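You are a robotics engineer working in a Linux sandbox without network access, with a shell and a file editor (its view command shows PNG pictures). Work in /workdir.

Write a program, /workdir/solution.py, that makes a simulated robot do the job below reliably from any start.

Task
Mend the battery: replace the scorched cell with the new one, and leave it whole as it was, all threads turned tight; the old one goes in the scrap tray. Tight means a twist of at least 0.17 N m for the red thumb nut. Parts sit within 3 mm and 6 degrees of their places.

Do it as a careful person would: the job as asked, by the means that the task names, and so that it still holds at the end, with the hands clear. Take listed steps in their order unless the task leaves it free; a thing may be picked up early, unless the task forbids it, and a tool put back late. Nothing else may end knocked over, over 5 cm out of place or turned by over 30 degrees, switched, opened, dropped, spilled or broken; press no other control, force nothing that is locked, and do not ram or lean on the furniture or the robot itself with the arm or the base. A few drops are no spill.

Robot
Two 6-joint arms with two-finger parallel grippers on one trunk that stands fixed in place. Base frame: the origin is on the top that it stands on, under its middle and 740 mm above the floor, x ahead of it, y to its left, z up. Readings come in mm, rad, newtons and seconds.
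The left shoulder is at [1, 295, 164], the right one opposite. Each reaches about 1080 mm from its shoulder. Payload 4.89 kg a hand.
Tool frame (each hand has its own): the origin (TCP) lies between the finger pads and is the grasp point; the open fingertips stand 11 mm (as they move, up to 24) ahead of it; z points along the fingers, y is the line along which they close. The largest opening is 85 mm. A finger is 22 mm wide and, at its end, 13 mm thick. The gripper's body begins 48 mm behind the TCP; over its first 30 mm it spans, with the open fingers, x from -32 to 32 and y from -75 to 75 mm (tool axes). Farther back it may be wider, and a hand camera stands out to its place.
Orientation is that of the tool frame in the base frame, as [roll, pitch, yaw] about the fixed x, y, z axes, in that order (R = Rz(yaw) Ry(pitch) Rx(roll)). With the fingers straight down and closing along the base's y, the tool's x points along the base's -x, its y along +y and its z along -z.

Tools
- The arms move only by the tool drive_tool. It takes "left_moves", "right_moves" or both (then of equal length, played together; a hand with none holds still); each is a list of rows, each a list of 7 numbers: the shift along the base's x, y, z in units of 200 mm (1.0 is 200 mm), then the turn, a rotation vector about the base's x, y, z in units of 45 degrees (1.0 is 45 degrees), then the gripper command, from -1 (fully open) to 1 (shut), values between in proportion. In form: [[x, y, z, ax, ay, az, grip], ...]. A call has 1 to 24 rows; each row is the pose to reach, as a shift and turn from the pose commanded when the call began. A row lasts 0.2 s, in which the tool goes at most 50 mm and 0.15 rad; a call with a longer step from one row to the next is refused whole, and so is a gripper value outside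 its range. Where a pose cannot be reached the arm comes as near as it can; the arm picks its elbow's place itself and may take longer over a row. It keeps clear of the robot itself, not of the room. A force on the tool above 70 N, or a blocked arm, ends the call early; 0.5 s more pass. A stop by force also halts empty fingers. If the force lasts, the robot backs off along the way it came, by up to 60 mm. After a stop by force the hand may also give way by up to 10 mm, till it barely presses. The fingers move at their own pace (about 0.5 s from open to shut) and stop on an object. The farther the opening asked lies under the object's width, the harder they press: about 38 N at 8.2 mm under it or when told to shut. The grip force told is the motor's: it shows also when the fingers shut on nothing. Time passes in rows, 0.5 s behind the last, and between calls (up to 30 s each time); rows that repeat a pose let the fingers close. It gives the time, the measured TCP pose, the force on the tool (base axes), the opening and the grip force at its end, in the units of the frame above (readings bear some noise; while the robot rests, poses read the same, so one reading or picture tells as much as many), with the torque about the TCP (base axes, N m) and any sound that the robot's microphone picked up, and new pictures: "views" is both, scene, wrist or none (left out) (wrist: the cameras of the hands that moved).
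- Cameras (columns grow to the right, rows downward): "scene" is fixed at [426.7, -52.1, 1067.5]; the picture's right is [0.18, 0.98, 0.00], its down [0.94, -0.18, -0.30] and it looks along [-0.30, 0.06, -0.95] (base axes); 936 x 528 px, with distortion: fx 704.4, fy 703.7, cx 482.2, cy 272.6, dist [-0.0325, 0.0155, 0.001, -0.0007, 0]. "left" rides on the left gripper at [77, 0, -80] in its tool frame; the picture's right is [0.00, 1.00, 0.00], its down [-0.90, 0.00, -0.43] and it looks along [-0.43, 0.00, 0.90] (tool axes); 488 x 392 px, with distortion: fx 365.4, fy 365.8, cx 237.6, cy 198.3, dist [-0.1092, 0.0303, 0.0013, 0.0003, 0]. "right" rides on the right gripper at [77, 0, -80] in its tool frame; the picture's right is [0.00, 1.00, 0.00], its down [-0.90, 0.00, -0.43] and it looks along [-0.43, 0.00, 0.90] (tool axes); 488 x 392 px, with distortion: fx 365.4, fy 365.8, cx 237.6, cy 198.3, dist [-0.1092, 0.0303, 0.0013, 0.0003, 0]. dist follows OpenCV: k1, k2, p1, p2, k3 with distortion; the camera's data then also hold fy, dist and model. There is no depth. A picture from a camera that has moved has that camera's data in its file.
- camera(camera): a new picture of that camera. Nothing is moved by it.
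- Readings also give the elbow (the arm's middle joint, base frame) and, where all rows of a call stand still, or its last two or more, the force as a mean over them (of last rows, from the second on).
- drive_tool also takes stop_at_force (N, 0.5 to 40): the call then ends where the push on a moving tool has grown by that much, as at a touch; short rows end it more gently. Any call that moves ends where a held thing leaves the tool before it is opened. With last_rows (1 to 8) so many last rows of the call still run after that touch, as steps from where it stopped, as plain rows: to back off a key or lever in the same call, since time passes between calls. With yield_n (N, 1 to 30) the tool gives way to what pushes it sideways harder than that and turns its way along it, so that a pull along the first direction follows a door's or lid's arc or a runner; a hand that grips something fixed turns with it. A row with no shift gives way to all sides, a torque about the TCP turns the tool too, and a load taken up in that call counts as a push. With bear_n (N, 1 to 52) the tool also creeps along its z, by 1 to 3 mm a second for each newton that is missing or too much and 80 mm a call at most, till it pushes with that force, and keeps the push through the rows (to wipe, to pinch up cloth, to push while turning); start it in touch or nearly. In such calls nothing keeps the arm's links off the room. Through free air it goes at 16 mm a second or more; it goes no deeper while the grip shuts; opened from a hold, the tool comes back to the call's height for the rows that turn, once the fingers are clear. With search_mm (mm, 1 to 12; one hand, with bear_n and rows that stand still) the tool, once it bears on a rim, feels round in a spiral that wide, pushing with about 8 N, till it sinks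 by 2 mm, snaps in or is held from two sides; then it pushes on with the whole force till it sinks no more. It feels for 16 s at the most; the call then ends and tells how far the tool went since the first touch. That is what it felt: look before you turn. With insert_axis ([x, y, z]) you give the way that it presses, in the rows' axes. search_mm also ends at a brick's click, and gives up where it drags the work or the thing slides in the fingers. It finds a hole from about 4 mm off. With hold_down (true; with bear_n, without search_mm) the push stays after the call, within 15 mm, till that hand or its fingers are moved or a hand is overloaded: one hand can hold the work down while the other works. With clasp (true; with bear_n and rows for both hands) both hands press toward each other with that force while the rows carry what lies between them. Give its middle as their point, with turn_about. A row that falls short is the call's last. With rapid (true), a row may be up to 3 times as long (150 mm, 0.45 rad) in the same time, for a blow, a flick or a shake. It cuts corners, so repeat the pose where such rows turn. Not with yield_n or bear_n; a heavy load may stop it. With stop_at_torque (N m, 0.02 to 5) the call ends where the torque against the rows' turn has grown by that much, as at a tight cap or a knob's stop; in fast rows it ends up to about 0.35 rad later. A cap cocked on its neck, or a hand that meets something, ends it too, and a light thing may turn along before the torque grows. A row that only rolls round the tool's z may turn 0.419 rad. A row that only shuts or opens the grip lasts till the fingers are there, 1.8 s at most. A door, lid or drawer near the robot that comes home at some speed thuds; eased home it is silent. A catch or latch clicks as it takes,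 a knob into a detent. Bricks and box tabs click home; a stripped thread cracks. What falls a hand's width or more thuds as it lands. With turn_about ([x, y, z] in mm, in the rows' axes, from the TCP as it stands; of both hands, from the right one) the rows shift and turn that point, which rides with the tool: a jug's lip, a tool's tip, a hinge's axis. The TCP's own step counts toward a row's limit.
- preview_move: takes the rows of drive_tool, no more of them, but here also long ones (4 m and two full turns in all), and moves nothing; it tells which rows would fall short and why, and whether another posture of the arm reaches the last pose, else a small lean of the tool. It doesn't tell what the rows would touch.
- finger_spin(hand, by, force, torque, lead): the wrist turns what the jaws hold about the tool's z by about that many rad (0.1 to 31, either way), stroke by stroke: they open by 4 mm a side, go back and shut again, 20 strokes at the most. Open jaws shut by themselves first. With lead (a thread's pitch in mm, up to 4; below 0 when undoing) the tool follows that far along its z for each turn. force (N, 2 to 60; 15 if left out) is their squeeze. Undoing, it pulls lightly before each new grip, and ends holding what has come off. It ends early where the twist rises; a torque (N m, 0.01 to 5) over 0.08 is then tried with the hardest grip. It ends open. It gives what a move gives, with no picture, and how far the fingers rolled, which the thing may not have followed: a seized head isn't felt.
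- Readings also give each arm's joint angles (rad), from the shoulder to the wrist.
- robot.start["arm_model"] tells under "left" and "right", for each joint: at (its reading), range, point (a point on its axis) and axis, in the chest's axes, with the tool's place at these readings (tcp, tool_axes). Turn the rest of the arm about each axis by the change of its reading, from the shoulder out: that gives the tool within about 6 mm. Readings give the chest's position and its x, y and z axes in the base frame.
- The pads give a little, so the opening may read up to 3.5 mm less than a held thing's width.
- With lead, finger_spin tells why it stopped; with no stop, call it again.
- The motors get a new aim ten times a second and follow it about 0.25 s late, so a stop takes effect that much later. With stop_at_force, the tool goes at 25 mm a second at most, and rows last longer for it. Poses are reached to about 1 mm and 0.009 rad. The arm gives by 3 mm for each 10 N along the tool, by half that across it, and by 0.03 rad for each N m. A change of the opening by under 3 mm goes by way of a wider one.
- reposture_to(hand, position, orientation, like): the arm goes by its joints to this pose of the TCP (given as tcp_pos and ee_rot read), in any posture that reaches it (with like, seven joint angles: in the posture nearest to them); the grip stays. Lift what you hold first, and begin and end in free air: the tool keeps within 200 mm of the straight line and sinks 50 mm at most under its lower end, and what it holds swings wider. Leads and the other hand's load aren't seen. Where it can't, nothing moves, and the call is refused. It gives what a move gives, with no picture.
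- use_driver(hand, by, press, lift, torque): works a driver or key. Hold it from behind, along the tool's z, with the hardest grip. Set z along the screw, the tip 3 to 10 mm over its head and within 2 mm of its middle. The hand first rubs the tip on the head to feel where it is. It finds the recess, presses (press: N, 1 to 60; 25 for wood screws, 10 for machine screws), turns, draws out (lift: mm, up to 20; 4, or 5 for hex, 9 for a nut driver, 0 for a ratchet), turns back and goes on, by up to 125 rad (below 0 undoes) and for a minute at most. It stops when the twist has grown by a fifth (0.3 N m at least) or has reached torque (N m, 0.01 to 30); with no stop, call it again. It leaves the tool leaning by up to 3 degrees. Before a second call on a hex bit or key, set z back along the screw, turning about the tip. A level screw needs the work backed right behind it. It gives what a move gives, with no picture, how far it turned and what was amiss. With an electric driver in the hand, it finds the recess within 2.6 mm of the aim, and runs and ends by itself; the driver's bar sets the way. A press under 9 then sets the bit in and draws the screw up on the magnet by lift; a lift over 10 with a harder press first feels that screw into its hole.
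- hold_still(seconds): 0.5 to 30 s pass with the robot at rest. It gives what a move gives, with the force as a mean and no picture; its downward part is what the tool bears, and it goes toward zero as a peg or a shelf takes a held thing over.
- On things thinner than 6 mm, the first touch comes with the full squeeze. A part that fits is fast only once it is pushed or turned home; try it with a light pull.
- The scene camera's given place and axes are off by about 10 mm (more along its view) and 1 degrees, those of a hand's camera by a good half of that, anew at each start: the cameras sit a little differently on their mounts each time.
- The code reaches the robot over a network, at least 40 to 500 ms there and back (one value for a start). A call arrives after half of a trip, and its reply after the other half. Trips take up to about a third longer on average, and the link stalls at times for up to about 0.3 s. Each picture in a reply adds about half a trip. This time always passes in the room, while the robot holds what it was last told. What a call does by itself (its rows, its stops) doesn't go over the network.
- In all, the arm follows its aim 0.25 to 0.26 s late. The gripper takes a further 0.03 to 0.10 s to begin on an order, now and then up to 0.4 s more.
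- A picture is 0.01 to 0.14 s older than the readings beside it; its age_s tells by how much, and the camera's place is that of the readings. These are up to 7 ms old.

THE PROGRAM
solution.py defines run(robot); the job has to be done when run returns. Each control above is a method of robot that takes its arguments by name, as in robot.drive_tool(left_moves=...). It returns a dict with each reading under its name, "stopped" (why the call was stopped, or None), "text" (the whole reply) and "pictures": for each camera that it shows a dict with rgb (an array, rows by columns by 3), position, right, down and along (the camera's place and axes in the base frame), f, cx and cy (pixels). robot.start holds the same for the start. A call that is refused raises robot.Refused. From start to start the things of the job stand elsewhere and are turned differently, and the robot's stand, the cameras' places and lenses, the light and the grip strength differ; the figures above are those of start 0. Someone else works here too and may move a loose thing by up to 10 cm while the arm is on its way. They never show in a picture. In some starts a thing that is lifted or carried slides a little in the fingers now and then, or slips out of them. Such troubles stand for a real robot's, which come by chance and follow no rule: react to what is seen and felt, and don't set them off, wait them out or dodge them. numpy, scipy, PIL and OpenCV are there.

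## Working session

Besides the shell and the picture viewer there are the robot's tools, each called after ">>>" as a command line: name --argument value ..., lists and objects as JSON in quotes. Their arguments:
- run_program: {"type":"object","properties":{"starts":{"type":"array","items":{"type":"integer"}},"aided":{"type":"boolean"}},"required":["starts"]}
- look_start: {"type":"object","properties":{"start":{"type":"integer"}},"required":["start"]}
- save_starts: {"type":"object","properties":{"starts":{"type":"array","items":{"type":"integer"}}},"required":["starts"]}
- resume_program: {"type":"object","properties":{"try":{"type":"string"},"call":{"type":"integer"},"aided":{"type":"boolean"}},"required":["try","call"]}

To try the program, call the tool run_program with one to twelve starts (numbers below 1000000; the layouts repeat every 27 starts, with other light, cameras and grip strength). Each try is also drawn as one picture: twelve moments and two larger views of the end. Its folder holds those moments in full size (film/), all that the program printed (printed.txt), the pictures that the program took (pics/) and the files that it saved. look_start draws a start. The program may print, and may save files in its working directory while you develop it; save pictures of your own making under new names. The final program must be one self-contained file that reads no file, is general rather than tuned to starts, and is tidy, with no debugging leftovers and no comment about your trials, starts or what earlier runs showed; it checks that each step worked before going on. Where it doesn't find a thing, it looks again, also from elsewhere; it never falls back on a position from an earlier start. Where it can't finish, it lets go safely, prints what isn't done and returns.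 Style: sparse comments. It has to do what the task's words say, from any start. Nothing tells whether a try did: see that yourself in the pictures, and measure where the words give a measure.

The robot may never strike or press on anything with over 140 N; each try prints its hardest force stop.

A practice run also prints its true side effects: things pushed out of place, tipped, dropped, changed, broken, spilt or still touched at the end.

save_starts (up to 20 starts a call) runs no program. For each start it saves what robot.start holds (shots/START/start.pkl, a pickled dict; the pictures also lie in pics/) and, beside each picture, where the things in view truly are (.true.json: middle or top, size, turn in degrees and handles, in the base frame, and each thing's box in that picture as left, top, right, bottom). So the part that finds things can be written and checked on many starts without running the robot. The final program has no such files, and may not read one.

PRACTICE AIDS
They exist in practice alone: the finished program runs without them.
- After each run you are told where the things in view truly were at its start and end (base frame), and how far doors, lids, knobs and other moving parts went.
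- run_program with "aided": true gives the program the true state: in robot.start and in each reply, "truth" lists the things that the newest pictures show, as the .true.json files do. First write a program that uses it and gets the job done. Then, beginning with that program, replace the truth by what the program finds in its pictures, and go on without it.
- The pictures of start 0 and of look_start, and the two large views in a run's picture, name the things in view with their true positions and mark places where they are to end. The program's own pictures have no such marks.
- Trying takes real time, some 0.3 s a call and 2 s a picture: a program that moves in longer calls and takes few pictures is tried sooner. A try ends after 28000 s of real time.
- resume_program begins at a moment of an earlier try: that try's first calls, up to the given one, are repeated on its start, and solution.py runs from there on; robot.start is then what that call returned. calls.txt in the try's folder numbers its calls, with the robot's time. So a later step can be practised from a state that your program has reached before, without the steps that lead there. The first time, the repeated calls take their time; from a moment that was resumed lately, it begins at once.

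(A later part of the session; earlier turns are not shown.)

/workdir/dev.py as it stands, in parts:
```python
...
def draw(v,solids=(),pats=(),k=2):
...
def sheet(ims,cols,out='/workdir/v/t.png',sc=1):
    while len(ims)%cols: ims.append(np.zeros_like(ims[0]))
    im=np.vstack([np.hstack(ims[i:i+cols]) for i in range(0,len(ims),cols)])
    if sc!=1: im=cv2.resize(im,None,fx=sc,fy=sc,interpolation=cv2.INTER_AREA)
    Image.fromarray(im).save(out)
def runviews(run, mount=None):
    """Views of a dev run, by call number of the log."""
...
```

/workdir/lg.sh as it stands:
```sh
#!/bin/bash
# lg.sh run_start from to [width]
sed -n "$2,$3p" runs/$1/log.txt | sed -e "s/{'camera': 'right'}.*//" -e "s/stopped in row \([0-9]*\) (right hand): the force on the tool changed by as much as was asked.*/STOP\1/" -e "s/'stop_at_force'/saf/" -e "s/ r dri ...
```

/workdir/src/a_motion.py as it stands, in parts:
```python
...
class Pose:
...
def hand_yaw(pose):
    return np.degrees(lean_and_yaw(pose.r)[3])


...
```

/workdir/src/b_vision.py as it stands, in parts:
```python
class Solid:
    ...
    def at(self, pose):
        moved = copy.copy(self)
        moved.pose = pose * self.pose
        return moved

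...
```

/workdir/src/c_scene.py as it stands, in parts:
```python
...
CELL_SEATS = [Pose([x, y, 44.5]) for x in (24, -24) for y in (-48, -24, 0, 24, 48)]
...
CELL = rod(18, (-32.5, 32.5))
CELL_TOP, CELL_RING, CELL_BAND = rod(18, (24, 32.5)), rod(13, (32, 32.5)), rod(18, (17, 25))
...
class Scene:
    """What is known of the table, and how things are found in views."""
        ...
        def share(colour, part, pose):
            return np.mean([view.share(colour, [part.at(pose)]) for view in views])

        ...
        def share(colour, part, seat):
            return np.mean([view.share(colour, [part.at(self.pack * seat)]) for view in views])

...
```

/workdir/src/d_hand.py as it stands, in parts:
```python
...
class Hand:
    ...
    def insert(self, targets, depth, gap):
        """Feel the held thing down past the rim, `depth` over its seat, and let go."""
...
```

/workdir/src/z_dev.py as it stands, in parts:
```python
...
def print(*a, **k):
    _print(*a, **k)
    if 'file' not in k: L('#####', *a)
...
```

```bash
cd /workdir && n=$(grep -n "no way" runs/016_start11/log.txt | head -1 | cut -d: -f1); ./lg.sh 016_start11 $((n-32)) $((n+8)) 250 | grep -vE "^ *[0-9.]+ [0-9]+ r (camer|hold)"
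```

```text
 545.9 325 {saf: 3.0} [129.9 19.5 117.9] yaw -90 lean 0.3 gap 13.8 F [-0.1 0.4 0.9] Tz 0.00 STOP15
 547.2 326 {saf: 3.0} [129.9 19.6 117.9] yaw -90 lean 0.2 gap 13.8 F [-0.6 0.4 0.2] Tz 0.00 STOP3
 553.8 327 {bear_n: 8, search_mm: 5} [132.5 19.7 118.2] yaw -90 lean 1.0 gap 13.8 F [-4.7 0.6 0.5] Tz -0.04 stopped in row 2 (right hand): it sank and bears again, or is held from two sides; the commanded pose is now the measured one the right tool w
 555.3 328 [132.4 19.7 118.2] yaw -90 lean 0.9 gap 29.9 F [-0.3 0.3 0. ] Tz 0.01 
 556.7 330 [131.5 19.5 142.3] yaw -90 lean 0.7 gap 30.7 F [0.4 -0.2 0.1] Tz 0.02 
 558.1 331 [132. 20.8 173.1] yaw -90 lean 0.2 gap 85.2 F [-0.3 -0.8 -0.3] Tz -0.05 
 558.1 > sight (lid, (0.97, [130.9 20. 83.5]  yaw -180))
 561.6 334 [132.2 19.6 168. ] yaw -150 lean 0.3 gap 85.2 F [-0.2 -1.1 0.4] Tz 0.00 
 561.6 > sight (lid, (0.97, [131.2 20.2 83.5]  yaw 180))
 561.6 > locate (lid, True, [131.6 20.3 80.5]  yaw -0, TRUE, [([132.0, 20.0, 91.0], 90.0, 0)])
 561.6 ##### Done: put the lid on.
 564.6 337 [131.2 -119.5 145.2] yaw -150 lean 0.3 gap 85.2 F [-0.9 0.9 0. ] Tz -0.02 
 564.6 > sight (nut, (0.95, [130.1 -119.5 12.2] z[-0.57 0.47 0.68] yaw 140))
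 568.3 340 [129.8 -119.2 145.1] yaw -90 lean 0.2 gap 85.2 F [0.1 -0.3 -0.4] Tz 0.01 
 568.3 > sight (nut, (0.94, [130.1 -119.9 12.2] z[0.72 -0.18 0.68] yaw -14))
 568.3 > locate (nut, True, [129.7 -119.5 12.2] z[-0.62 0.4 0.68] yaw 147, TRUE, [([130.0, -119.0, 8.0], 7.0, 0), ([179.0, -120.0, 8.0], 12.0, 0)])
 572.5 343 [130.2 -121. 142.6] yaw -33 lean 0.1 gap 41.1 F [-0.4 -0.5 -0.6] Tz 0.01 
 574.5 344 [130.1 -120.8 55.9] yaw -34 lean 0.1 gap 41.1 F [0.4 0.7 0.1] Tz -0.06 
 575.4 345 [131.6 -120.1 54.1] yaw -33 lean 0.1 gap 41.1 F [-0.1 0. -1.1] Tz 0.00 
 576.3 346 [131.6 -120.1 54.2] yaw -33 lean 0.1 gap 41.1 F [0.6 0.5 -0.1] Tz 0.01 
 577.3 347 [130.4 -119.5 54.1] yaw -33 lean 0.1 gap 41.1 F [-0.9 -0.4 -1.3] Tz 0.01 
 577.3 > refit (nut, [130.6 -120.3 12.2] z[-0.07 -0.73 0.68] yaw -95, was, [129.7 -119.5 12.2] z[-0.62 0.4 0.68] yaw 147, tool-d, [1.1 0.2 0. ], TRUE, [([130.0, -119.0, 8.0], 7.0, 0), ([179.0, -120.0, 8.0], 12.0, 0)])
 580.4 349 {saf: 4.5} [130.7 -119.9 25.9] yaw -33 lean 0.4 gap 41.1 F [-0.2 -0.4 -0.4] Tz 0.03 
 581.7 350 [130.8 -119.9 25.9] yaw -33 lean 0.4 gap 24.7 F [-0.1 -0.3 0.5] Tz 0.00 
 583.5 351 {saf: 8.0} [131.5 -120.5 29. ] yaw -33 lean 0.4 gap 24.7 F [0.3 0.1 -0.8] Tz -0.01 
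 586.7 353 {saf: 4.5} [131.3 -120.7 32.9] yaw -33 lean 0.4 gap 24.7 F [0.1 0. 0. ] Tz 0.00 
 586.7 ##### Trouble: no way to put the nut down.
 588.9 354 [131.3 -120.7 32.9] yaw -33 lean 0.4 gap 24.7 F [-0.1 0.3 -0.1] Tz -0.01 
 591.6 355 {saf: 5.0} [131.6 -119.5 62.1] yaw -33 lean 0.4 gap 24.7 F [-1.1 -0.2 -0.4] Tz 0.01 
 591.6 ##### Trouble: no way to put the nut down.
 594.0 356 [131.6 -119.5 62. ] yaw -33 lean 0.4 gap 24.7 F [0.4 -0.5 -1.1] Tz 0.01 
 596.7 357 {saf: 5.0} [131.4 -120.4 90.8] yaw -33 lean 0.4 gap 24.7 F [0.2 -0.2 0.2] Tz -0.02 
 596.7 ##### Trouble: no way to put the nut down.
 599.0 358 [131.5 -120.3 90.8] yaw -33 lean 0.4 gap 24.7 F [0.2 0.3 -0.1] Tz 0.03 
 601.8 359 {saf: 5.0} [130.3 -120.3 117.7] yaw -33 lean 0.4 gap 24.7 F [-0.1 0.2 1. ] Tz 0.00 
```

```bash
cd /workdir && cat >> dev.py <<'E'
def scene_at(v):
    sc=Scene(); p=v.pic
    for t,q in zip(sc.things,p.get('poses',[])): t.pose=q and Pose(q[0],Rot.from_rotvec(q[1]))
    sc.pack=p.get('pack') and Pose(p['pack'][0],Rot.from_rotvec(p['pack'][1]))
    return sc
E
cat > /tmp/c.py <<'E'
import sys; sys.path.insert(0,'/workdir')
from dev import *
ims=[]
for s in (2,25,5,7,8,11,13):
    eye,V=runviews(f'016_start{s}')
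    vs=[v for v in V.values() if abs(v.tool.p[2]-160)<4 and v.pic['gap']>80 and v.pic.get('pack') and np.linalg.norm(v.tool.p[:2]-v.pic['pack'][0][:2])<5][:4]
    sc=scene_at(vs[0])
    for v in vs:
        g=[v.share('green',[CELL_TOP.at(sc.pack*c)]) for c in CELL_SEATS]
        print(s,'%.0f'%hand_yaw(v.tool),np.array(g),'brown %.2f'%v.share('brown',[CELL.at(sc.pack*CELL_SEATS[4])]),'ring %.2f'%v.share('red',[CELL_RING.at(sc.pack*CELL_SEATS[4])]))
        if s in (2,25): ims.append(draw(v,[CELL_TOP.at(sc.pack*CELL_SEATS[4])],k=1))
sheet(ims,4)
E
python3 /tmp/c.py; ls runs/016_start18/film
```

```text
2 -90 [0.39 0.47 0.46 0.45 0.01 0.32 0.38 0.35 0.44 0.39] brown 0.02 ring 0.35
2 0 [0.41 0.5  0.45 0.5  0.   0.28 0.39 0.52 0.46 0.43] brown 0.13 ring 0.63
2 -30 [0.44 0.51 0.46 0.49 0.   0.38 0.42 0.54 0.45 0.5 ] brown 0.11 ring 0.62
2 -120 [0.37 0.49 0.41 0.4  0.01 0.39 0.41 0.37 0.42 0.31] brown 0.00 ring 0.00
25 -90 [0.39 0.41 0.42 0.43 0.01 0.37 0.4  0.37 0.39 0.46] brown 0.03 ring 0.59
25 0 [0.39 0.47 0.46 0.48 0.   0.32 0.42 0.49 0.48 0.45] brown 0.06 ring 0.63
25 -30 [0.41 0.51 0.47 0.46 0.   0.41 0.42 0.51 0.46 0.52] brown 0.14 ring 0.63
25 -120 [0.38 0.45 0.37 0.43 0.01 0.4  0.39 0.35 0.36 0.39] brown 0.00 ring 0.32
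5 -90 [0.4  0.4  0.35 0.34 0.02 0.34 0.35 0.34 0.39 0.29] brown 0.06 ring 0.37
5 0 [0.42 0.54 0.42 0.49 0.   0.31 0.4  0.55 0.4  0.39] brown 0.24 ring 0.61
7 -90 [0.42 0.47 0.53 0.48 0.   0.4  0.46 0.47 0.55 0.53] brown 0.01 ring 0.41
7 0 [0.38 0.47 0.47 0.51 0.   0.28 0.41 0.52 0.47 0.43] brown 0.39 ring 0.66
8 -90 [0.37 0.43 0.44 0.49 0.02 0.36 0.39 0.36 0.41 0.44] brown 0.09 ring 0.53
8 0 [0.41 0.49 0.45 0.48 0.   0.35 0.4  0.51 0.44 0.44] brown 0.24 ring 0.59
11 -90 [0.38 0.42 0.36 0.31 0.01 0.36 0.37 0.33 0.41 0.31] brown 0.11 ring 0.44
11 -0 [0.41 0.54 0.44 0.47 0.   0.31 0.42 0.57 0.41 0.4 ] brown 0.27 ring 0.66
13 -90 [0.41 0.47 0.44 0.46 0.01 0.38 0.39 0.37 0.42 0.41] brown 0.04 ring 0.35
13 -0 [0.41 0.5  0.47 0.51 0.   0.31 0.43 0.53 0.45 0.41] brown 0.24 ring 0.68
00_0s.png
01_12s.png
02_29s.png
03_40s.png
04_53s.png
05_73s.png
06_83s.png
07_101s.png
08_115s.png
09_128s.png
10_153s.png
11_166s.png
```

```bash
cd /workdir; ls; wc -l src/*; cat build.sh; cat src/a_motion.py
```

```text
__pycache__
base.py
build.sh
dev.py
ed.py
lg.sh
mont.py
pics
runs
shots
solution.py
src
start0
util.py
v
  228 src/a_motion.py
  213 src/b_vision.py
  270 src/c_scene.py
  263 src/d_hand.py
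  374 src/e_job.py
   59 src/z_dev.py
 1407 total
#!/bin/bash
# build.sh [dev] [extra file]
cd /workdir; cat src/[a-y]_*.py > solution.py
if [ "$1" = dev ]; then cat src/z_dev.py >> solution.py; [ -n "$2" ] && cat $2 >> solution.py; fi
python3 -m py_compile solution.py && wc -l solution.py
"""Replace the scorched cell of the battery pack, with the right arm and its hand camera.

Lengths are in mm and angles in degrees, unless a name says otherwise.
"""
import contextlib
import copy
import functools
import itertools

import cv2
import numpy as np
from scipy.optimize import least_squares
from scipy.spatial.transform import Rotation as Rot

UP = np.array([0.0, 0.0, 1.0])
FLAT = np.array([1.0, 1.0, 0.0])
FLIP = Rot.from_euler("x", 180, degrees=True)
OPEN, SHUT = 85.0, 0.0
MAX_CALLS = 2500


class Trouble(Exception):
    """A step went wrong in a way that a new look and a new attempt may mend."""


class GiveUp(Exception):
    """The job cannot be finished."""


def unit(v):
    return np.asarray(v, float) / max(np.linalg.norm(v), 1e-9)


def heading(deg):
    return np.array([np.cos(np.radians(deg)), np.sin(np.radians(deg)), 0.0])


def bearing(v):
    return np.degrees(np.arctan2(v[1], v[0]))


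def about_z(deg):
    return Rot.from_euler("z", deg, degrees=True)


def tip_over(deg, toward):
    return Rot.from_rotvec(heading(toward + 90) * np.radians(deg))


def swing(a, b):
    """The shortest rotation that takes direction a to direction b."""
    axis = np.cross(a, b)
    return Rot.from_rotvec(unit(axis) * np.arctan2(np.linalg.norm(axis), np.dot(a, b)))


class Pose:
    def __init__(self, p=(0, 0, 0), r=None):
        self.p = np.array(p, float)
        self.r = Rot.identity() if r is None else r

    def __mul__(self, other):
        return Pose(self.p + self.r.apply(other.p), self.r * other.r)

    def inv(self):
        return Pose(-self.r.inv().apply(self.p), self.r.inv())

    def to_world(self, points):
        return np.asarray(points, float) @ self.r.as_matrix().T + self.p

    def to_local(self, points):
        return (np.asarray(points, float) - self.p) @ self.r.as_matrix()

    def axis(self, i):
        return self.r.as_matrix()[:, i]

    def shifted(self, d):
        return Pose(self.p + d, self.r)

    def raised_to(self, z):
        return self.shifted(UP * max(z - self.p[2], 0))

    def spun(self, deg):
        return Pose(self.p, about_z(deg) * self.r)

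    @property
    def yaw(self):
        return bearing(self.axis(0))


def hand_down(yaw, lean=0.0, toward=0.0):
    """Fingers down, the camera on the side `yaw`, the wrist leaning to the side `toward`."""
    return tip_over(lean, toward) * about_z(yaw) * FLIP


def lean_and_yaw(r):
    """In rad; the yaw is given on the branch that the wrist's last joint can follow."""
    lean = swing(UP, -r.apply(UP))
    yaw = Pose(r=lean.inv() * r).yaw
    return np.append(lean.as_rotvec(), np.radians((yaw + 300) % 360 - 300))


def hand_yaw(pose):
    return np.degrees(lean_and_yaw(pose.r)[3])


def between(a, b, f):
    v = (1 - f) * lean_and_yaw(a.r) + f * lean_and_yaw(b.r)
    return Pose((1 - f) * a.p + f * b.p, Rot.from_rotvec(v[:3]) * Rot.from_rotvec(UP * v[3]) * FLIP)


def tip_reach(gap):
    """How far the fingertips stand ahead of the TCP at this opening."""
    return float(np.interp(gap, [0, 17, 33, 50, 70, 85], [24.0, 24.4, 23.3, 21.0, 16.5, 11.0]))


class Arm:
    def __init__(self, robot, hand):
        self.robot, self.hand = robot, hand
        self.reply = robot.start
        self.gap_aim = OPEN
        self.least_gap = None
        self.calls = 0
        self.base = np.array(robot.start["arm_model"][hand]["point"][0]) * FLAT

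    def read(self, name):
        return np.array(self.reply[f"{self.hand}_{name}"], float)

    @property
    def pose(self):
        return Pose(self.read("tcp_pos"), Rot.from_euler("xyz", self.read("ee_rot")))

    @property
    def gap(self):
        return float(self.read("finger_gap"))

    def call(self, name, **args):
        self.calls += 1
        if self.calls > MAX_CALLS:
            raise GiveUp("too many attempts")
        try:
            reply = getattr(self.robot, name)(**args)
        except self.robot.Refused as refusal:
            raise Trouble(f"a move was refused: {refusal}") from None
        if f"{self.hand}_tcp_pos" in reply:
            self.reply = reply
        return reply

    def rows(self, steps):
        start, rows, last = self.pose, [], np.zeros(3)
        for pose, gap in steps:
            turn = (pose.r * start.r.inv()).as_rotvec()
            last = min(turn, turn - 2 * np.pi * unit(turn), key=lambda v: np.linalg.norm(v - last))
            grip = np.clip(1 - 2 * gap / OPEN, -1, 1)
            rows.append([float(v) for v in (*(pose.p - start.p) / 200, *last / (np.pi / 4), grip)])
        return {f"{self.hand}_moves": rows}

    def play(self, steps, **options):
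        """Run (pose, gap) rows. Tells whether a stop that was asked for ended them."""
        stopped = self.call("drive_tool", **self.rows(steps), **options)["stopped"]
        self.gap_aim = steps[-1][1]
        if self.least_gap and self.gap < self.least_gap:
            raise Trouble("the fingers have lost their hold")
        if stopped and not options:
            raise Trouble(stopped)
        return bool(stopped)

    def move(self, goal, gap=None, step=40.0, turn_step=8.0, **options):
        start, gap = self.pose, self.gap_aim if gap is None else gap
        turn = np.degrees(lean_and_yaw(goal.r) - lean_and_yaw(start.r))
        angle = np.linalg.norm(turn[:3]) + abs(turn[3])
        n = int(max(np.linalg.norm(goal.p - start.p) / step, angle / turn_step)) + 1
        shares = [0.4 / n, *(np.arange(1, n) / n), 1 - 0.4 / n, 1.0] if n > 1 else [1.0]
        steps = [(between(start, goal, f), gap) for f in shares]
        for i in range(0, len(steps), 20):
            if self.play(steps[i:i + 20], **options):
                return True
        if np.linalg.norm(self.pose.p - goal.p) > 8:
            raise Trouble("a pose was not reached")
        return False

    def settle(self, goal):
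        """Take out the small error with which a pose is reached."""
        for _ in range(3):
            if np.linalg.norm(goal.p - self.pose.p) < 0.6:
                break
            self.move(goal)

    def feel(self, rise, force=3.0, step=2.0):
        """Go up by `rise`, or down, until something resists; tells whether it did."""
        return self.feel_to(self.pose.shifted(UP * rise), force, step)

    def feel_to(self, goal, force=3.0, step=2.0):
        """A stop counts only if a second push ends at the same place."""
        last = None
        for _ in range(6):
            if not self.move(goal, step=step, stop_at_force=force):
                return False
            if last is not None and np.linalg.norm(self.pose.p - last) < 1.5:
                break
            last = self.pose.p
        return True

    def set_gap(self, gap):
        self.play([(self.pose, gap)])

    def weight(self):
        self.call("hold_still", seconds=1.0)
        return -self.read("contact_force")[2]

    def can_follow(self, poses):
        legs = zip([self.pose, *poses], poses)
        steps = [(between(a, b, f), self.gap_aim) for a, b in legs for f in (1 / 3, 2 / 3, 1)]
        try:
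            return "fall short" not in self.call("preview_move", **self.rows(steps))["text"]
        except Trouble:
            return False

    def turn_aside(self, direction):
        """Swing the arm about its base till the hand is in that direction, high over the table."""
        start = self.pose
        offset = (start.p - self.base) * FLAT
        sweep, radius = direction - bearing(offset), np.linalg.norm(offset)
        steps = []
        for f in np.linspace(0, 1, 25)[1:]:
            p = self.base + heading(bearing(offset) + sweep * f) * (radius + (560 - radius) * f)
            p[2] = start.p[2] + (420 - start.p[2]) * min(1, 3 * f)
            steps.append((Pose(p, about_z(sweep * f) * start.r), OPEN))
        self.play(steps)
```

```bash
cd /workdir; cat src/b_vision.py
```

```text
class Solid:
    """A prism with rounded upright edges, placed by its middle; full rounding makes a cylinder."""

    def __init__(self, size, corner, pose):
        self.size, self.corner, self.pose = size, corner, pose
        arc = np.array([heading(a)[:2] for a in np.linspace(0, 90, 9 if corner else 1)])
        quarter = size[:2] / 2 - corner + corner * arc
        rim = np.vstack([quarter * s for s in itertools.product((1, -1), repeat=2)])
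        self.shape = np.vstack([np.c_[rim, np.full(len(rim), z / 2)] for z in (size[2], -size[2])])

    def at(self, pose):
        moved = copy.copy(self)
        moved.pose = pose * self.pose
        return moved

    @property
    def corners(self):
        return self.pose.to_world(self.shape)

    def distance(self, points):
        q = np.abs(self.pose.to_local(points)) - self.size / 2 + self.corner * FLAT
        flat = np.linalg.norm(np.maximum(q[:, :2], 0), axis=1) + np.minimum(q[:, :2].max(1), 0) - self.corner
        return np.where((flat > 0) & (q[:, 2] > 0), np.hypot(flat, q[:, 2]), np.maximum(flat, q[:, 2]))

    def surface(self, spacing):
        axes = [np.linspace(-s / 2, s / 2, int(s / spacing) + 2) for s in self.size]
        grid = self.pose.to_world(list(itertools.product(*axes)))
        return np.vstack([grid[np.abs(self.distance(grid)) < 0.1], self.corners])


def block(x, y, z, corner=0.0):
    """The solid that spans the given (from, to) ranges."""
    spans = np.array([x, y, z], float)
    return Solid(np.abs(spans[:, 1] - spans[:, 0]), corner, Pose(spans.mean(1)))


def rod(diameter, z, x=0.0, y=0.0):
    r = diameter / 2
    return block((x - r, x + r), (y - r, y + r), z, r)


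def placed(solids, pose):
    return [solid.at(pose) for solid in solids]


def corners(solids):
    return np.vstack([solid.corners for solid in solids])


def fingers(gap):
    tip, inner = tip_reach(gap), gap / 2
    return [part for s in (1, -1) for part in (
        block((-11, 11), (s * inner, s * (inner + 13)), (tip - 38, tip)),
        block((-19.5, 19.5), (s * inner, s * min(inner + 30, 75)), (-50, tip - 38)))]


# Hue from and to, least saturation, least and greatest brightness.
COLOURS = {"red": (-25, 5, 0.42, 0.10, 2.0), "orange": (7, 30, 0.50, 0.22, 2.0),
           "green": (105, 172, 0.24, 0.08, 2.0), "blue": (188, 215, 0.33, 0.15, 2.0),
           "brown": (6, 32, 0.42, 0.06, 0.42)}


class Eye:
    """The hand camera's colour cast and its place in the tool frame, at first as given."""

    def __init__(self, picture, tool):
        pixels = picture["rgb"].reshape(-1, 3).astype(float)
        top = pixels.max(1)
        grey = np.median(pixels[(top > 50) & (pixels.min(1) > 0.6 * top)], axis=0)
        self.gains = grey.mean() / grey / 255
        axes = np.array([picture[name] for name in ("right", "down", "along")]).T
        self.mount = tool.inv() * Pose(picture["position"], Rot.from_matrix(axes))


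class View:
    """One undistorted picture of the hand camera."""

    def __init__(self, eye, picture, tool, gap):
        self.eye, self.tool = eye, tool
        self.focal = np.array([picture["f"], picture.get("fy", picture["f"])])
        self.centre = np.array([picture["cx"], picture["cy"]])
        lens = np.vstack([np.c_[np.diag(self.focal), self.centre], [0, 0, 1]])
        dist = np.array(picture.get("dist", np.zeros(5)), float)
        rgb = cv2.undistort((picture["rgb"] * eye.gains).astype(np.float32), lens, dist)
        hsv = cv2.cvtColor(cv2.GaussianBlur(rgb, (0, 0), 0.7), cv2.COLOR_RGB2HSV)
        hue, self.saturation, self.value = cv2.split(hsv)
        # Gloss pales red and orange and lowers their hue alike; this takes that out.
        self.hue = (hue + 60) % 360 - 60 - 20 * (self.saturation - 0.5)
        frame = cv2.undistort(np.ones(hue.shape, np.uint8), lens, dist)
        self.open = cv2.erode(frame, np.ones((5, 5)), borderValue=0) > 0
        self.open &= ~self.cover(placed(fingers(gap), tool), grow=4)

    @property
    def camera(self):
        return self.tool * self.eye.mount

    def project(self, points):
        local = self.camera.to_local(points)
        return local[:, :2] / np.maximum(local[:, 2:], 5.0) * self.focal + self.centre

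    def on_level(self, pixels, z):
        """Where the rays through these pixels meet the height z."""
        camera = self.camera
        rays = camera.r.apply(np.c_[(pixels - self.centre) / self.focal, np.ones(len(pixels))])
        return camera.p + rays * (z - camera.p[2]) / np.minimum(rays[:, 2:], -0.05)

    def pixels_per_mm(self, point):
        return self.focal[0] / np.linalg.norm(point - self.camera.p)

    def cover(self, solids, grow=0):
        canvas = np.zeros(self.hue.shape, np.uint8)
        for solid in solids:
            hull = cv2.convexHull(np.round(self.project(solid.corners) * 8).astype(np.int32))
            cv2.fillConvexPoly(canvas, hull, 1, shift=3)
        return cv2.dilate(canvas, disc(grow)) > 0

    def seen_share(self, solids, visible):
        """How much of the solids' outline lies in the visible part of the picture."""
        outline = cv2.convexHull(self.project(corners(solids)).astype(np.float32))
        return visible[self.cover(solids)].sum() / cv2.contourArea(outline)

    def mask(self, colour):
        first, last, saturation, dim, bright = COLOURS[colour]
        return ((self.hue > first) & (self.hue < last) & (self.saturation > saturation)
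                & (self.value > dim) & (self.value < bright) & self.open)

    def share(self, colour, solids):
        """How much of the solids' visible outline the colour fills."""
        area = self.cover(solids) & self.open
        return (self.mask(colour) & area).sum() / max(area.sum(), 1)

    def bare(self, points):
        """Which of these points on the table show nothing but the table."""
        value = cv2.medianBlur(self.value, 5)
        grey = (cv2.medianBlur(self.saturation, 5) < 0.2) & self.open
        grey &= np.abs(value / np.median(value[self.open]) - 1) < 0.5
        u, v = np.round(self.project(points)).astype(int).T
        return grey[np.clip(v, 0, grey.shape[0] - 1), np.clip(u, 0, grey.shape[1] - 1)]

    def patches(self, colour, bridge=0.0, hidden=()):
        """The patches of a colour, joined over gaps of up to `bridge` pixels."""
        visible = self.open & ~self.cover(hidden, grow=3)
        mask = cv2.morphologyEx((self.mask(colour) & visible).astype(np.uint8), cv2.MORPH_OPEN, disc(1))
        count, labels = cv2.connectedComponents(cv2.dilate(mask, disc(bridge / 2)))
        regions = [(labels == i) & (mask > 0) for i in range(1, count)]
        found = [Patch(self, region, visible) for region in regions if region.sum() >= 60]
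        return [patch for patch in found if len(patch.edge) >= 12]


def disc(radius):
    return cv2.getStructuringElement(cv2.MORPH_ELLIPSE, (2 * int(radius) + 1,) * 2)


def outside(points, cloud):
    """Signed distance of the points from the convex hull of the cloud."""
    hull = cloud[cv2.convexHull(cloud.astype(np.float32), returnPoints=False)[:, 0]].astype(float)
    side = np.roll(hull, -1, axis=0) - hull
    normal = side[:, ::-1] * [1, -1] / np.maximum(np.linalg.norm(side, axis=1, keepdims=True), 1e-9)
    return (points @ normal.T - (hull * normal).sum(1)).max(1)


class Patch:
    """A region of one colour in a view, with those points of its outer edge that nothing hides."""

    def __init__(self, view, region, visible):
        self.view, self.visible = view, visible
        contours = cv2.findContours(region.astype(np.uint8), cv2.RETR_EXTERNAL, cv2.CHAIN_APPROX_NONE)[0]
        edge = np.vstack(contours)[:, 0]
        self.hull = cv2.convexHull(edge)[:, 0]
        self.region = (cv2.fillConvexPoly(np.zeros(region.shape, np.uint8), self.hull, 1) > 0) & visible
        free = cv2.erode(visible.astype(np.uint8), disc(2))[edge[:, 1], edge[:, 0]] > 0
        edge = edge[free & (outside(edge, self.hull) > -2.0)]
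        self.edge = edge[::len(edge) // 150 + 1]

    def misfit(self, cloud):
        return outside(self.edge, self.view.project(cloud)) + 0.5

    def overlap(self, solids):
        model = self.view.cover(solids) & self.visible
        return (model & self.region).sum() / max((model | self.region).sum(), 1)


def nudged(pose, change, axes=Rot.identity()):
    """The pose shifted by change[:3] and turned by change[3:], along and about the axes."""
    return Pose(pose.p + axes.apply(change[:3]), Rot.from_rotvec(axes.apply(np.radians(change[3:]))) * pose.r)


def solve(misfits, slack):
    """The changes that bring the misfits to zero, each held back by its slack."""
    slack = np.array(slack, float)
    free = slack > 0

    def spread(x):
        change = np.zeros(len(slack))
        change[free] = x
        return change

    return spread(least_squares(lambda x: np.append(misfits(spread(x)), x / slack[free]), np.zeros(free.sum()),
                                loss="soft_l1", max_nfev=30, ftol=1e-4, xtol=1e-4).x)


def fit(solids, pose, patches, slack, axes=Rot.identity()):
    """Move the solids from `pose` till their outline meets the patches. Gives the pose and its error."""
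    cloud = corners(solids)

    def misfits(change):
        moved = nudged(pose, change, axes).to_world(cloud)
        return np.concatenate([patch.misfit(moved) for patch in patches])

    best = nudged(pose, solve(misfits, slack), axes)
    return best, max(np.abs(p.misfit(best.to_world(cloud))).mean() / p.view.pixels_per_mm(best.p) for p in patches)
```

```bash
cd /workdir; cat src/c_scene.py
```

```text
# The pack in its own frame: the origin is on the table under its middle, x points to its front.
PLATE = block((-75, 75), (-100, 100), (0, 6))
HOLDER = block((-50, 50), (-74, 74), (6, 28))
CELL_BANK = block((-34, 34), (-58, 58), (28, 78))
LID_SEAT = Pose([0, 0, 80.5])
NUT_SEATS = [Pose([0, y, 95]) for y in (-40, 40)]
CELL_SEATS = [Pose([x, y, 44.5]) for x in (24, -24) for y in (-48, -24, 0, 24, 48)]
STUDS = [rod(d, z, y=seat.p[1]) for seat in NUT_SEATS for d, z in ((10, (28, 77)), (6, (77, 101)))]
LID_LABEL = block((22, 34), (-45, 45), (3, 3.5))
CELL = rod(18, (-32.5, 32.5))
CELL_TOP, CELL_RING, CELL_BAND = rod(18, (24, 32.5)), rod(13, (32, 32.5)), rod(18, (17, 25))
TRUNK = [rod(44, (0, 900)), rod(92, (0, 60)), block((-30, 55), (-26, 26), (60, 116))]
ON_SIDE = tip_over(90, 0)
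GRID = 5.0


class Thing:
    """A loose part. `lies` are the ways it can rest, with its long side along x."""

    def __init__(self, name, colour, solids, lies, width=0.0, body=None):
        self.name, self.colour, self.solids, self.lies, self.width = name, colour, solids, lies, width
        self.body = body or solids
        self.round = solids[0].size[0] == 2 * solids[0].corner
        self.pose = None

    def rest_height(self, r):
        return -r.apply(corners(self.solids))[:, 2].min()

    @property
    def upright(self):
        return self.pose.axis(2)[2] > 0.85

    def slack(self, pose, height):
        spins = not (self.round and abs(pose.axis(2)[2]) > 0.99)
        return [30, 30, height, 0, 0, 30 * spins]


def make_nut():
    lies = [Rot.identity(), *(about_z(side) * tip_over(tilt, 0) for side in (90, -90) for tilt in (47.5, 90))]
    return Thing("nut", "red", [rod(24, (-5, 5)), rod(13, (-11, -5))], lies, 24.5)


def make_cell(name, colour):
    return Thing(name, colour, [CELL], [Rot.identity(), ON_SIDE], 18)


def make_lid():
    solids = [block((-42, 42), (-66, 66), (-3.5, 3.5), 4.5), block((-7, 7), (-15, 15), (3.5, 23.5))]
    return Thing("lid", "orange", solids, [about_z(90)], 14)


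def make_tray():
    dish = [block((-50, 50), (-65, 65), (11, 15), 12), block((-42, 42), (-57, 57), (-15, 11), 12)]
    walls = [wall for s in (1, -1) for wall in (block((s * 42, s * 50), (-65, 65), (-15, 15)),
                                                block((-50, 50), (s * 57, s * 65), (-15, 15)))]
    return Thing("scrap tray", "red", dish, [about_z(90)], body=[block((-50, 50), (-65, 65), (-15, -11)), *walls])


def make_stand():
    foot = block((-28, 28), (-28, 28), (0, 5))
    return Thing("stand", "blue", [foot], [Rot.identity()], body=[foot, rod(40, (5, 22))])


@functools.lru_cache
def hand_points(gap):
    half = min(gap / 2 + 45, 75)
    body = [block((-32, 32), (-half, half), (-150, -48)), block((30, 100), (-25, 25), (-135, -68)), rod(90, (-240, -150))]
    return np.vstack([part.surface(3) for part in fingers(gap)[::2]] + [part.surface(6) for part in fingers(gap)[1::2]]
                     + [part.surface(12) for part in body])


def wrist_points(tool, base):
    """Points along the right wrist's links, or None if the wrist would be too near the arm's base."""
    centre = tool.p - 242 * tool.axis(2)
    radius = np.linalg.norm((centre - base) * FLAT)
    if radius < 200:
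        return None
    side = heading(bearing(centre - base) - np.degrees(np.arcsin(133 / radius)) + 90)
    bend = centre - 100 * unit(np.cross(tool.axis(2), side))
    return np.vstack([np.linspace(centre, bend, 4), np.linspace(bend, bend - 133 * side, 4)])


class Scene:
    """What is known of the table, and how things are found in views."""

    def __init__(self):
        self.pack = None
        self.nuts = [make_nut(), make_nut()]
        self.lid, self.tray, self.stand = make_lid(), make_tray(), make_stand()
        self.old, self.new = make_cell("scorched cell", "brown"), make_cell("new cell", "green")
        self.things = [*self.nuts, self.lid, self.tray, self.stand, self.old, self.new]
        self.sound_seats = CELL_SEATS
        self.plus_up = True
        self.kept_for_lid = []
        x, y = np.meshgrid(np.arange(0, 480, GRID), np.arange(-400, 400, GRID), indexing="ij")
        self.grid = np.dstack([x, y, 0 * x])
        self.bare = np.zeros(x.shape, bool)

    def others(self, thing):
        return [other for other in self.things if other is not thing and other.pose]

    def obstacles(self, but=None):
        solids = TRUNK + [solid for other in self.others(but) for solid in placed(other.body, other.pose)]
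        if self.pack:
            solids += placed([PLATE, HOLDER, *STUDS, *(CELL.at(seat) for seat in self.sound_seats)], self.pack)
        return solids

    def over_pack(self, point, margin=0.0):
        return HOLDER.distance([self.pack.to_local(point) * FLAT + 10 * UP])[0] < margin

    def floor_under(self, thing):
        plumb = np.linspace(thing.pose.p, thing.pose.p * FLAT, 400)
        inside = np.any([solid.distance(plumb) < 0 for solid in self.obstacles(thing) if solid.size[0] > 15], axis=0)
        return plumb[inside, 2].max(initial=0.0)

    def note_bare(self, view):
        self.bare |= view.bare(self.grid.reshape(-1, 3)).reshape(self.bare.shape)

    def free_spots(self, thing, r, near, bases):
        """Roomy places on the bare table for the thing turned by r, as (cost, pose), the best first."""
        free = self.bare.astype(np.uint8)
        origin = self.grid[0, 0, :2]
        for solid in self.obstacles(thing) + ([] if thing is self.lid else self.kept_for_lid):
            outline = np.round((solid.corners[:, :2] - origin)[:, ::-1] / GRID).astype(np.int32)
            cv2.fillConvexPoly(free, cv2.convexHull(outline), 0)
        room = cv2.distanceTransform(np.pad(free, 20), cv2.DIST_L2, 5) * GRID
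        footprint = np.unique(np.round(r.apply(thing.solids[0].surface(15))[:, :2] / GRID).astype(int), axis=0)
        i, j = np.nonzero(free)
        margin = room[i[:, None] + 20 + footprint[:, 0], j[:, None] + 20 + footprint[:, 1]].min(1)
        spots = self.grid[i, j] + UP * thing.rest_height(r)
        good = (margin >= 10) & (np.linalg.norm(spots * FLAT, axis=1) > 160) & (spots[:, 1] < 170)
        for base, distance in bases:
            good &= np.linalg.norm((spots - base) * FLAT, axis=1) > distance
        cost = np.linalg.norm((spots - near) * FLAT, axis=1) - 8 * np.minimum(margin, 30 if thing.round else 20)
        if thing.round:
            table_edge = np.percentile(self.grid[self.bare][:, 0], 99)
            cost += (1 if thing in self.nuts else 3) * np.maximum(spots[:, 0] + 110 - table_edge, 0)
        chosen = []
        for k in sorted(np.flatnonzero(good), key=cost.__getitem__):
            if len(chosen) < 10 and all(np.linalg.norm(spots[k] - pose.p) > 30 for _, pose in chosen):
                chosen.append((cost[k], Pose(spots[k], r)))
        return chosen

    def patches(self, thing, view, held=None):
        hidden = [solid for other in self.others(thing) if other.colour == thing.colour or other is held
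                  for solid in placed(other.solids, other.pose)]
        if self.pack and thing in (self.new, self.stand):
            hidden.append((CELL_BANK if thing is self.new else HOLDER).at(self.pack))
        near = thing.pose.p if thing.pose else view.camera.p * FLAT + 50 * UP
        return view.patches(thing.colour, 11 * view.pixels_per_mm(near) * (thing in (self.old, self.new)), hidden)

    def guesses(self, thing, patch):
        for floor, r in itertools.product((0, 28, 80) if self.pack else (77,), thing.lies):
            z = floor + thing.rest_height(r)
            outline = patch.view.on_level(patch.hull, z)[:, :2].astype(np.float32)
            middle, size, angle = cv2.minAreaRect(outline)
            pose = Pose([*middle, z], about_z(angle + 90 * (size[1] > size[0])) * r)
            if not floor or not self.pack or self.over_pack(pose.p, 10):
                yield pose
        if thing.pose:
            yield thing.pose

    def in_work_area(self, point):
        return -110 < point[0] < 480 and abs(point[1] - (self.pack.p[1] if self.pack else 0)) < 430

    def sight(self, thing, view, held=None, least=0.6):
        """The best (overlap, pose, patch) of the thing in the view, or None."""
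        found = []
        for patch in self.patches(thing, view, held):
            for guess in self.guesses(thing, patch):
                if self.in_work_area(guess.p) and patch.overlap(placed(thing.solids, guess)) > 0.3:
                    pose, _ = fit(thing.solids, guess, [patch], thing.slack(guess, 0))
                    solids = placed(thing.solids, pose)
                    seen = view.seen_share(solids, patch.visible)
                    if seen > 0.35 and self.in_work_area(pose.p):
                        found.append((patch.overlap(solids) - 0.2 * max(1 - seen, 0), pose, patch))
        return max((item for item in found if item[0] > least), key=lambda item: item[0], default=None)

    def locate(self, thing, sightings):
        """Fit the thing to sightings from several places. Tells whether they agree."""
        patches = [patch for _, _, patch in sightings]
        fits = [fit(thing.solids, pose, patches, thing.slack(pose, 30)) for _, pose, _ in sightings]
        pose, error = min(fits, key=lambda item: item[1])
        askew, askew_error = fit(thing.solids, pose, patches, [30] * 6)
        if askew_error < 0.6 * error - 0.1:
            pose, error = askew, askew_error
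        if error > 1.8 or min(patch.overlap(placed(thing.solids, pose)) for patch in patches) < 0.65:
            return False
        thing.pose = pose
        self.tell_ends(thing, [patch.view for patch in patches])
        sunk = self.floor_under(thing) + thing.rest_height(thing.pose.r) - thing.pose.p[2]
        if abs(sunk) < 2.5:
            thing.pose, _ = fit(thing.solids, thing.pose.shifted(UP * sunk), patches, thing.slack(pose, 0))
        return True

    def refit(self, thing, view, slack, axes=Rot.identity(), held=None):
        """The thing's pose in the view if it is about where it is thought to be, else None."""
        solids = placed(thing.solids, thing.pose)
        patch = max(self.patches(thing, view, held), key=lambda patch: patch.overlap(solids), default=None)
        if patch and patch.overlap(solids) > 0.2:
            pose, _ = fit(thing.solids, thing.pose, [patch], slack, axes)
            if patch.overlap(placed(thing.solids, pose)) > 0.6:
                return pose
        return None

    def tell_ends(self, thing, views):
        """Settle what the outline leaves open: the lid's front, a cell's poles, a nut's collar."""
        def share(colour, part, pose):
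            return np.mean([view.share(colour, [part.at(pose)]) for view in views])

        pose = thing.pose
        if thing is self.lid:
            thing.pose = min(pose, pose * Pose(r=about_z(180)), key=lambda p: share("orange", LID_LABEL, p))
        elif thing in self.nuts and abs(pose.axis(2)[2]) > 0.85:
            on_collar = pose.p[2] - self.floor_under(thing) > 8 or self.over_pack(pose.p)
            if on_collar != thing.upright:
                thing.pose = pose * Pose(r=FLIP)
        elif thing is self.new:
            low, high = sorted([pose, pose * Pose(r=FLIP)], key=lambda p: p.axis(2)[2])
            if high.axis(2)[2] > 0.85:
                plus = high if share("red", CELL_RING, high) > 0.15 else low
            else:
                plus = min(low, high, key=lambda p: share("green", CELL_BAND, p))
            thing.pose = plus if self.plus_up else plus * Pose(r=FLIP)

    def calibrate(self, eye, views):
        """Find the closed pack and the camera's true place together."""
        parts = [(self.lid, LID_SEAT), *zip(self.nuts, NUT_SEATS)]
        pack = Pose(self.lid.pose.p * FLAT, about_z(self.lid.pose.yaw))
        for count in (1, len(parts)):
            seen, mount = [], eye.mount
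            for view, (thing, seat) in itertools.product(views, parts[:count]):
                solids = placed(thing.solids, pack * seat)
                for patch in view.patches(thing.colour):
                    if patch.overlap(solids) > 0.55:
                        seen.append((patch, seat.to_world(corners(thing.solids))))
            if len(seen) < 2 * count:
                raise Trouble("the pack was not seen well")

            def misfits(change):
                eye.mount = mount * nudged(Pose(), change[:6])
                moved = nudged(pack, change[6:])
                return np.concatenate([patch.misfit(moved.to_world(cloud)) for patch, cloud in seen])

            change = solve(misfits, [8, 8, 8, 1, 1, 1, 30, 30, 0, 0, 0, 10])
            error = np.median(np.abs(misfits(change)))
            pack = nudged(pack, change[6:])
        if error > 1.5:
            raise Trouble("the views of the pack disagree")
        self.lid.pose = pack * LID_SEAT
        self.tell_ends(self.lid, views)
        self.pack = self.lid.pose * LID_SEAT.inv()
        for thing, seat in parts:
            thing.pose = self.pack * seat

    def pick_out_scorched(self, views):
        """Find the scorched cell in the open pack, and which pole it has up. Gives its seat."""
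        def share(colour, part, seat):
            return np.mean([view.share(colour, [part.at(self.pack * seat)]) for view in views])

        green = sorted((share("green", CELL_TOP, seat), i) for i, seat in enumerate(CELL_SEATS))
        seat = CELL_SEATS[green[0][1]]
        if green[0][0] > 0.5 * green[1][0] or share("brown", CELL, seat) < 0.08:
            raise Trouble("no scorched cell stands out")
        self.plus_up = share("red", CELL_RING, seat) > 0.15
        self.sound_seats = [other for other in CELL_SEATS if other is not seat]
        self.old.pose = self.pack * seat
        return seat
```

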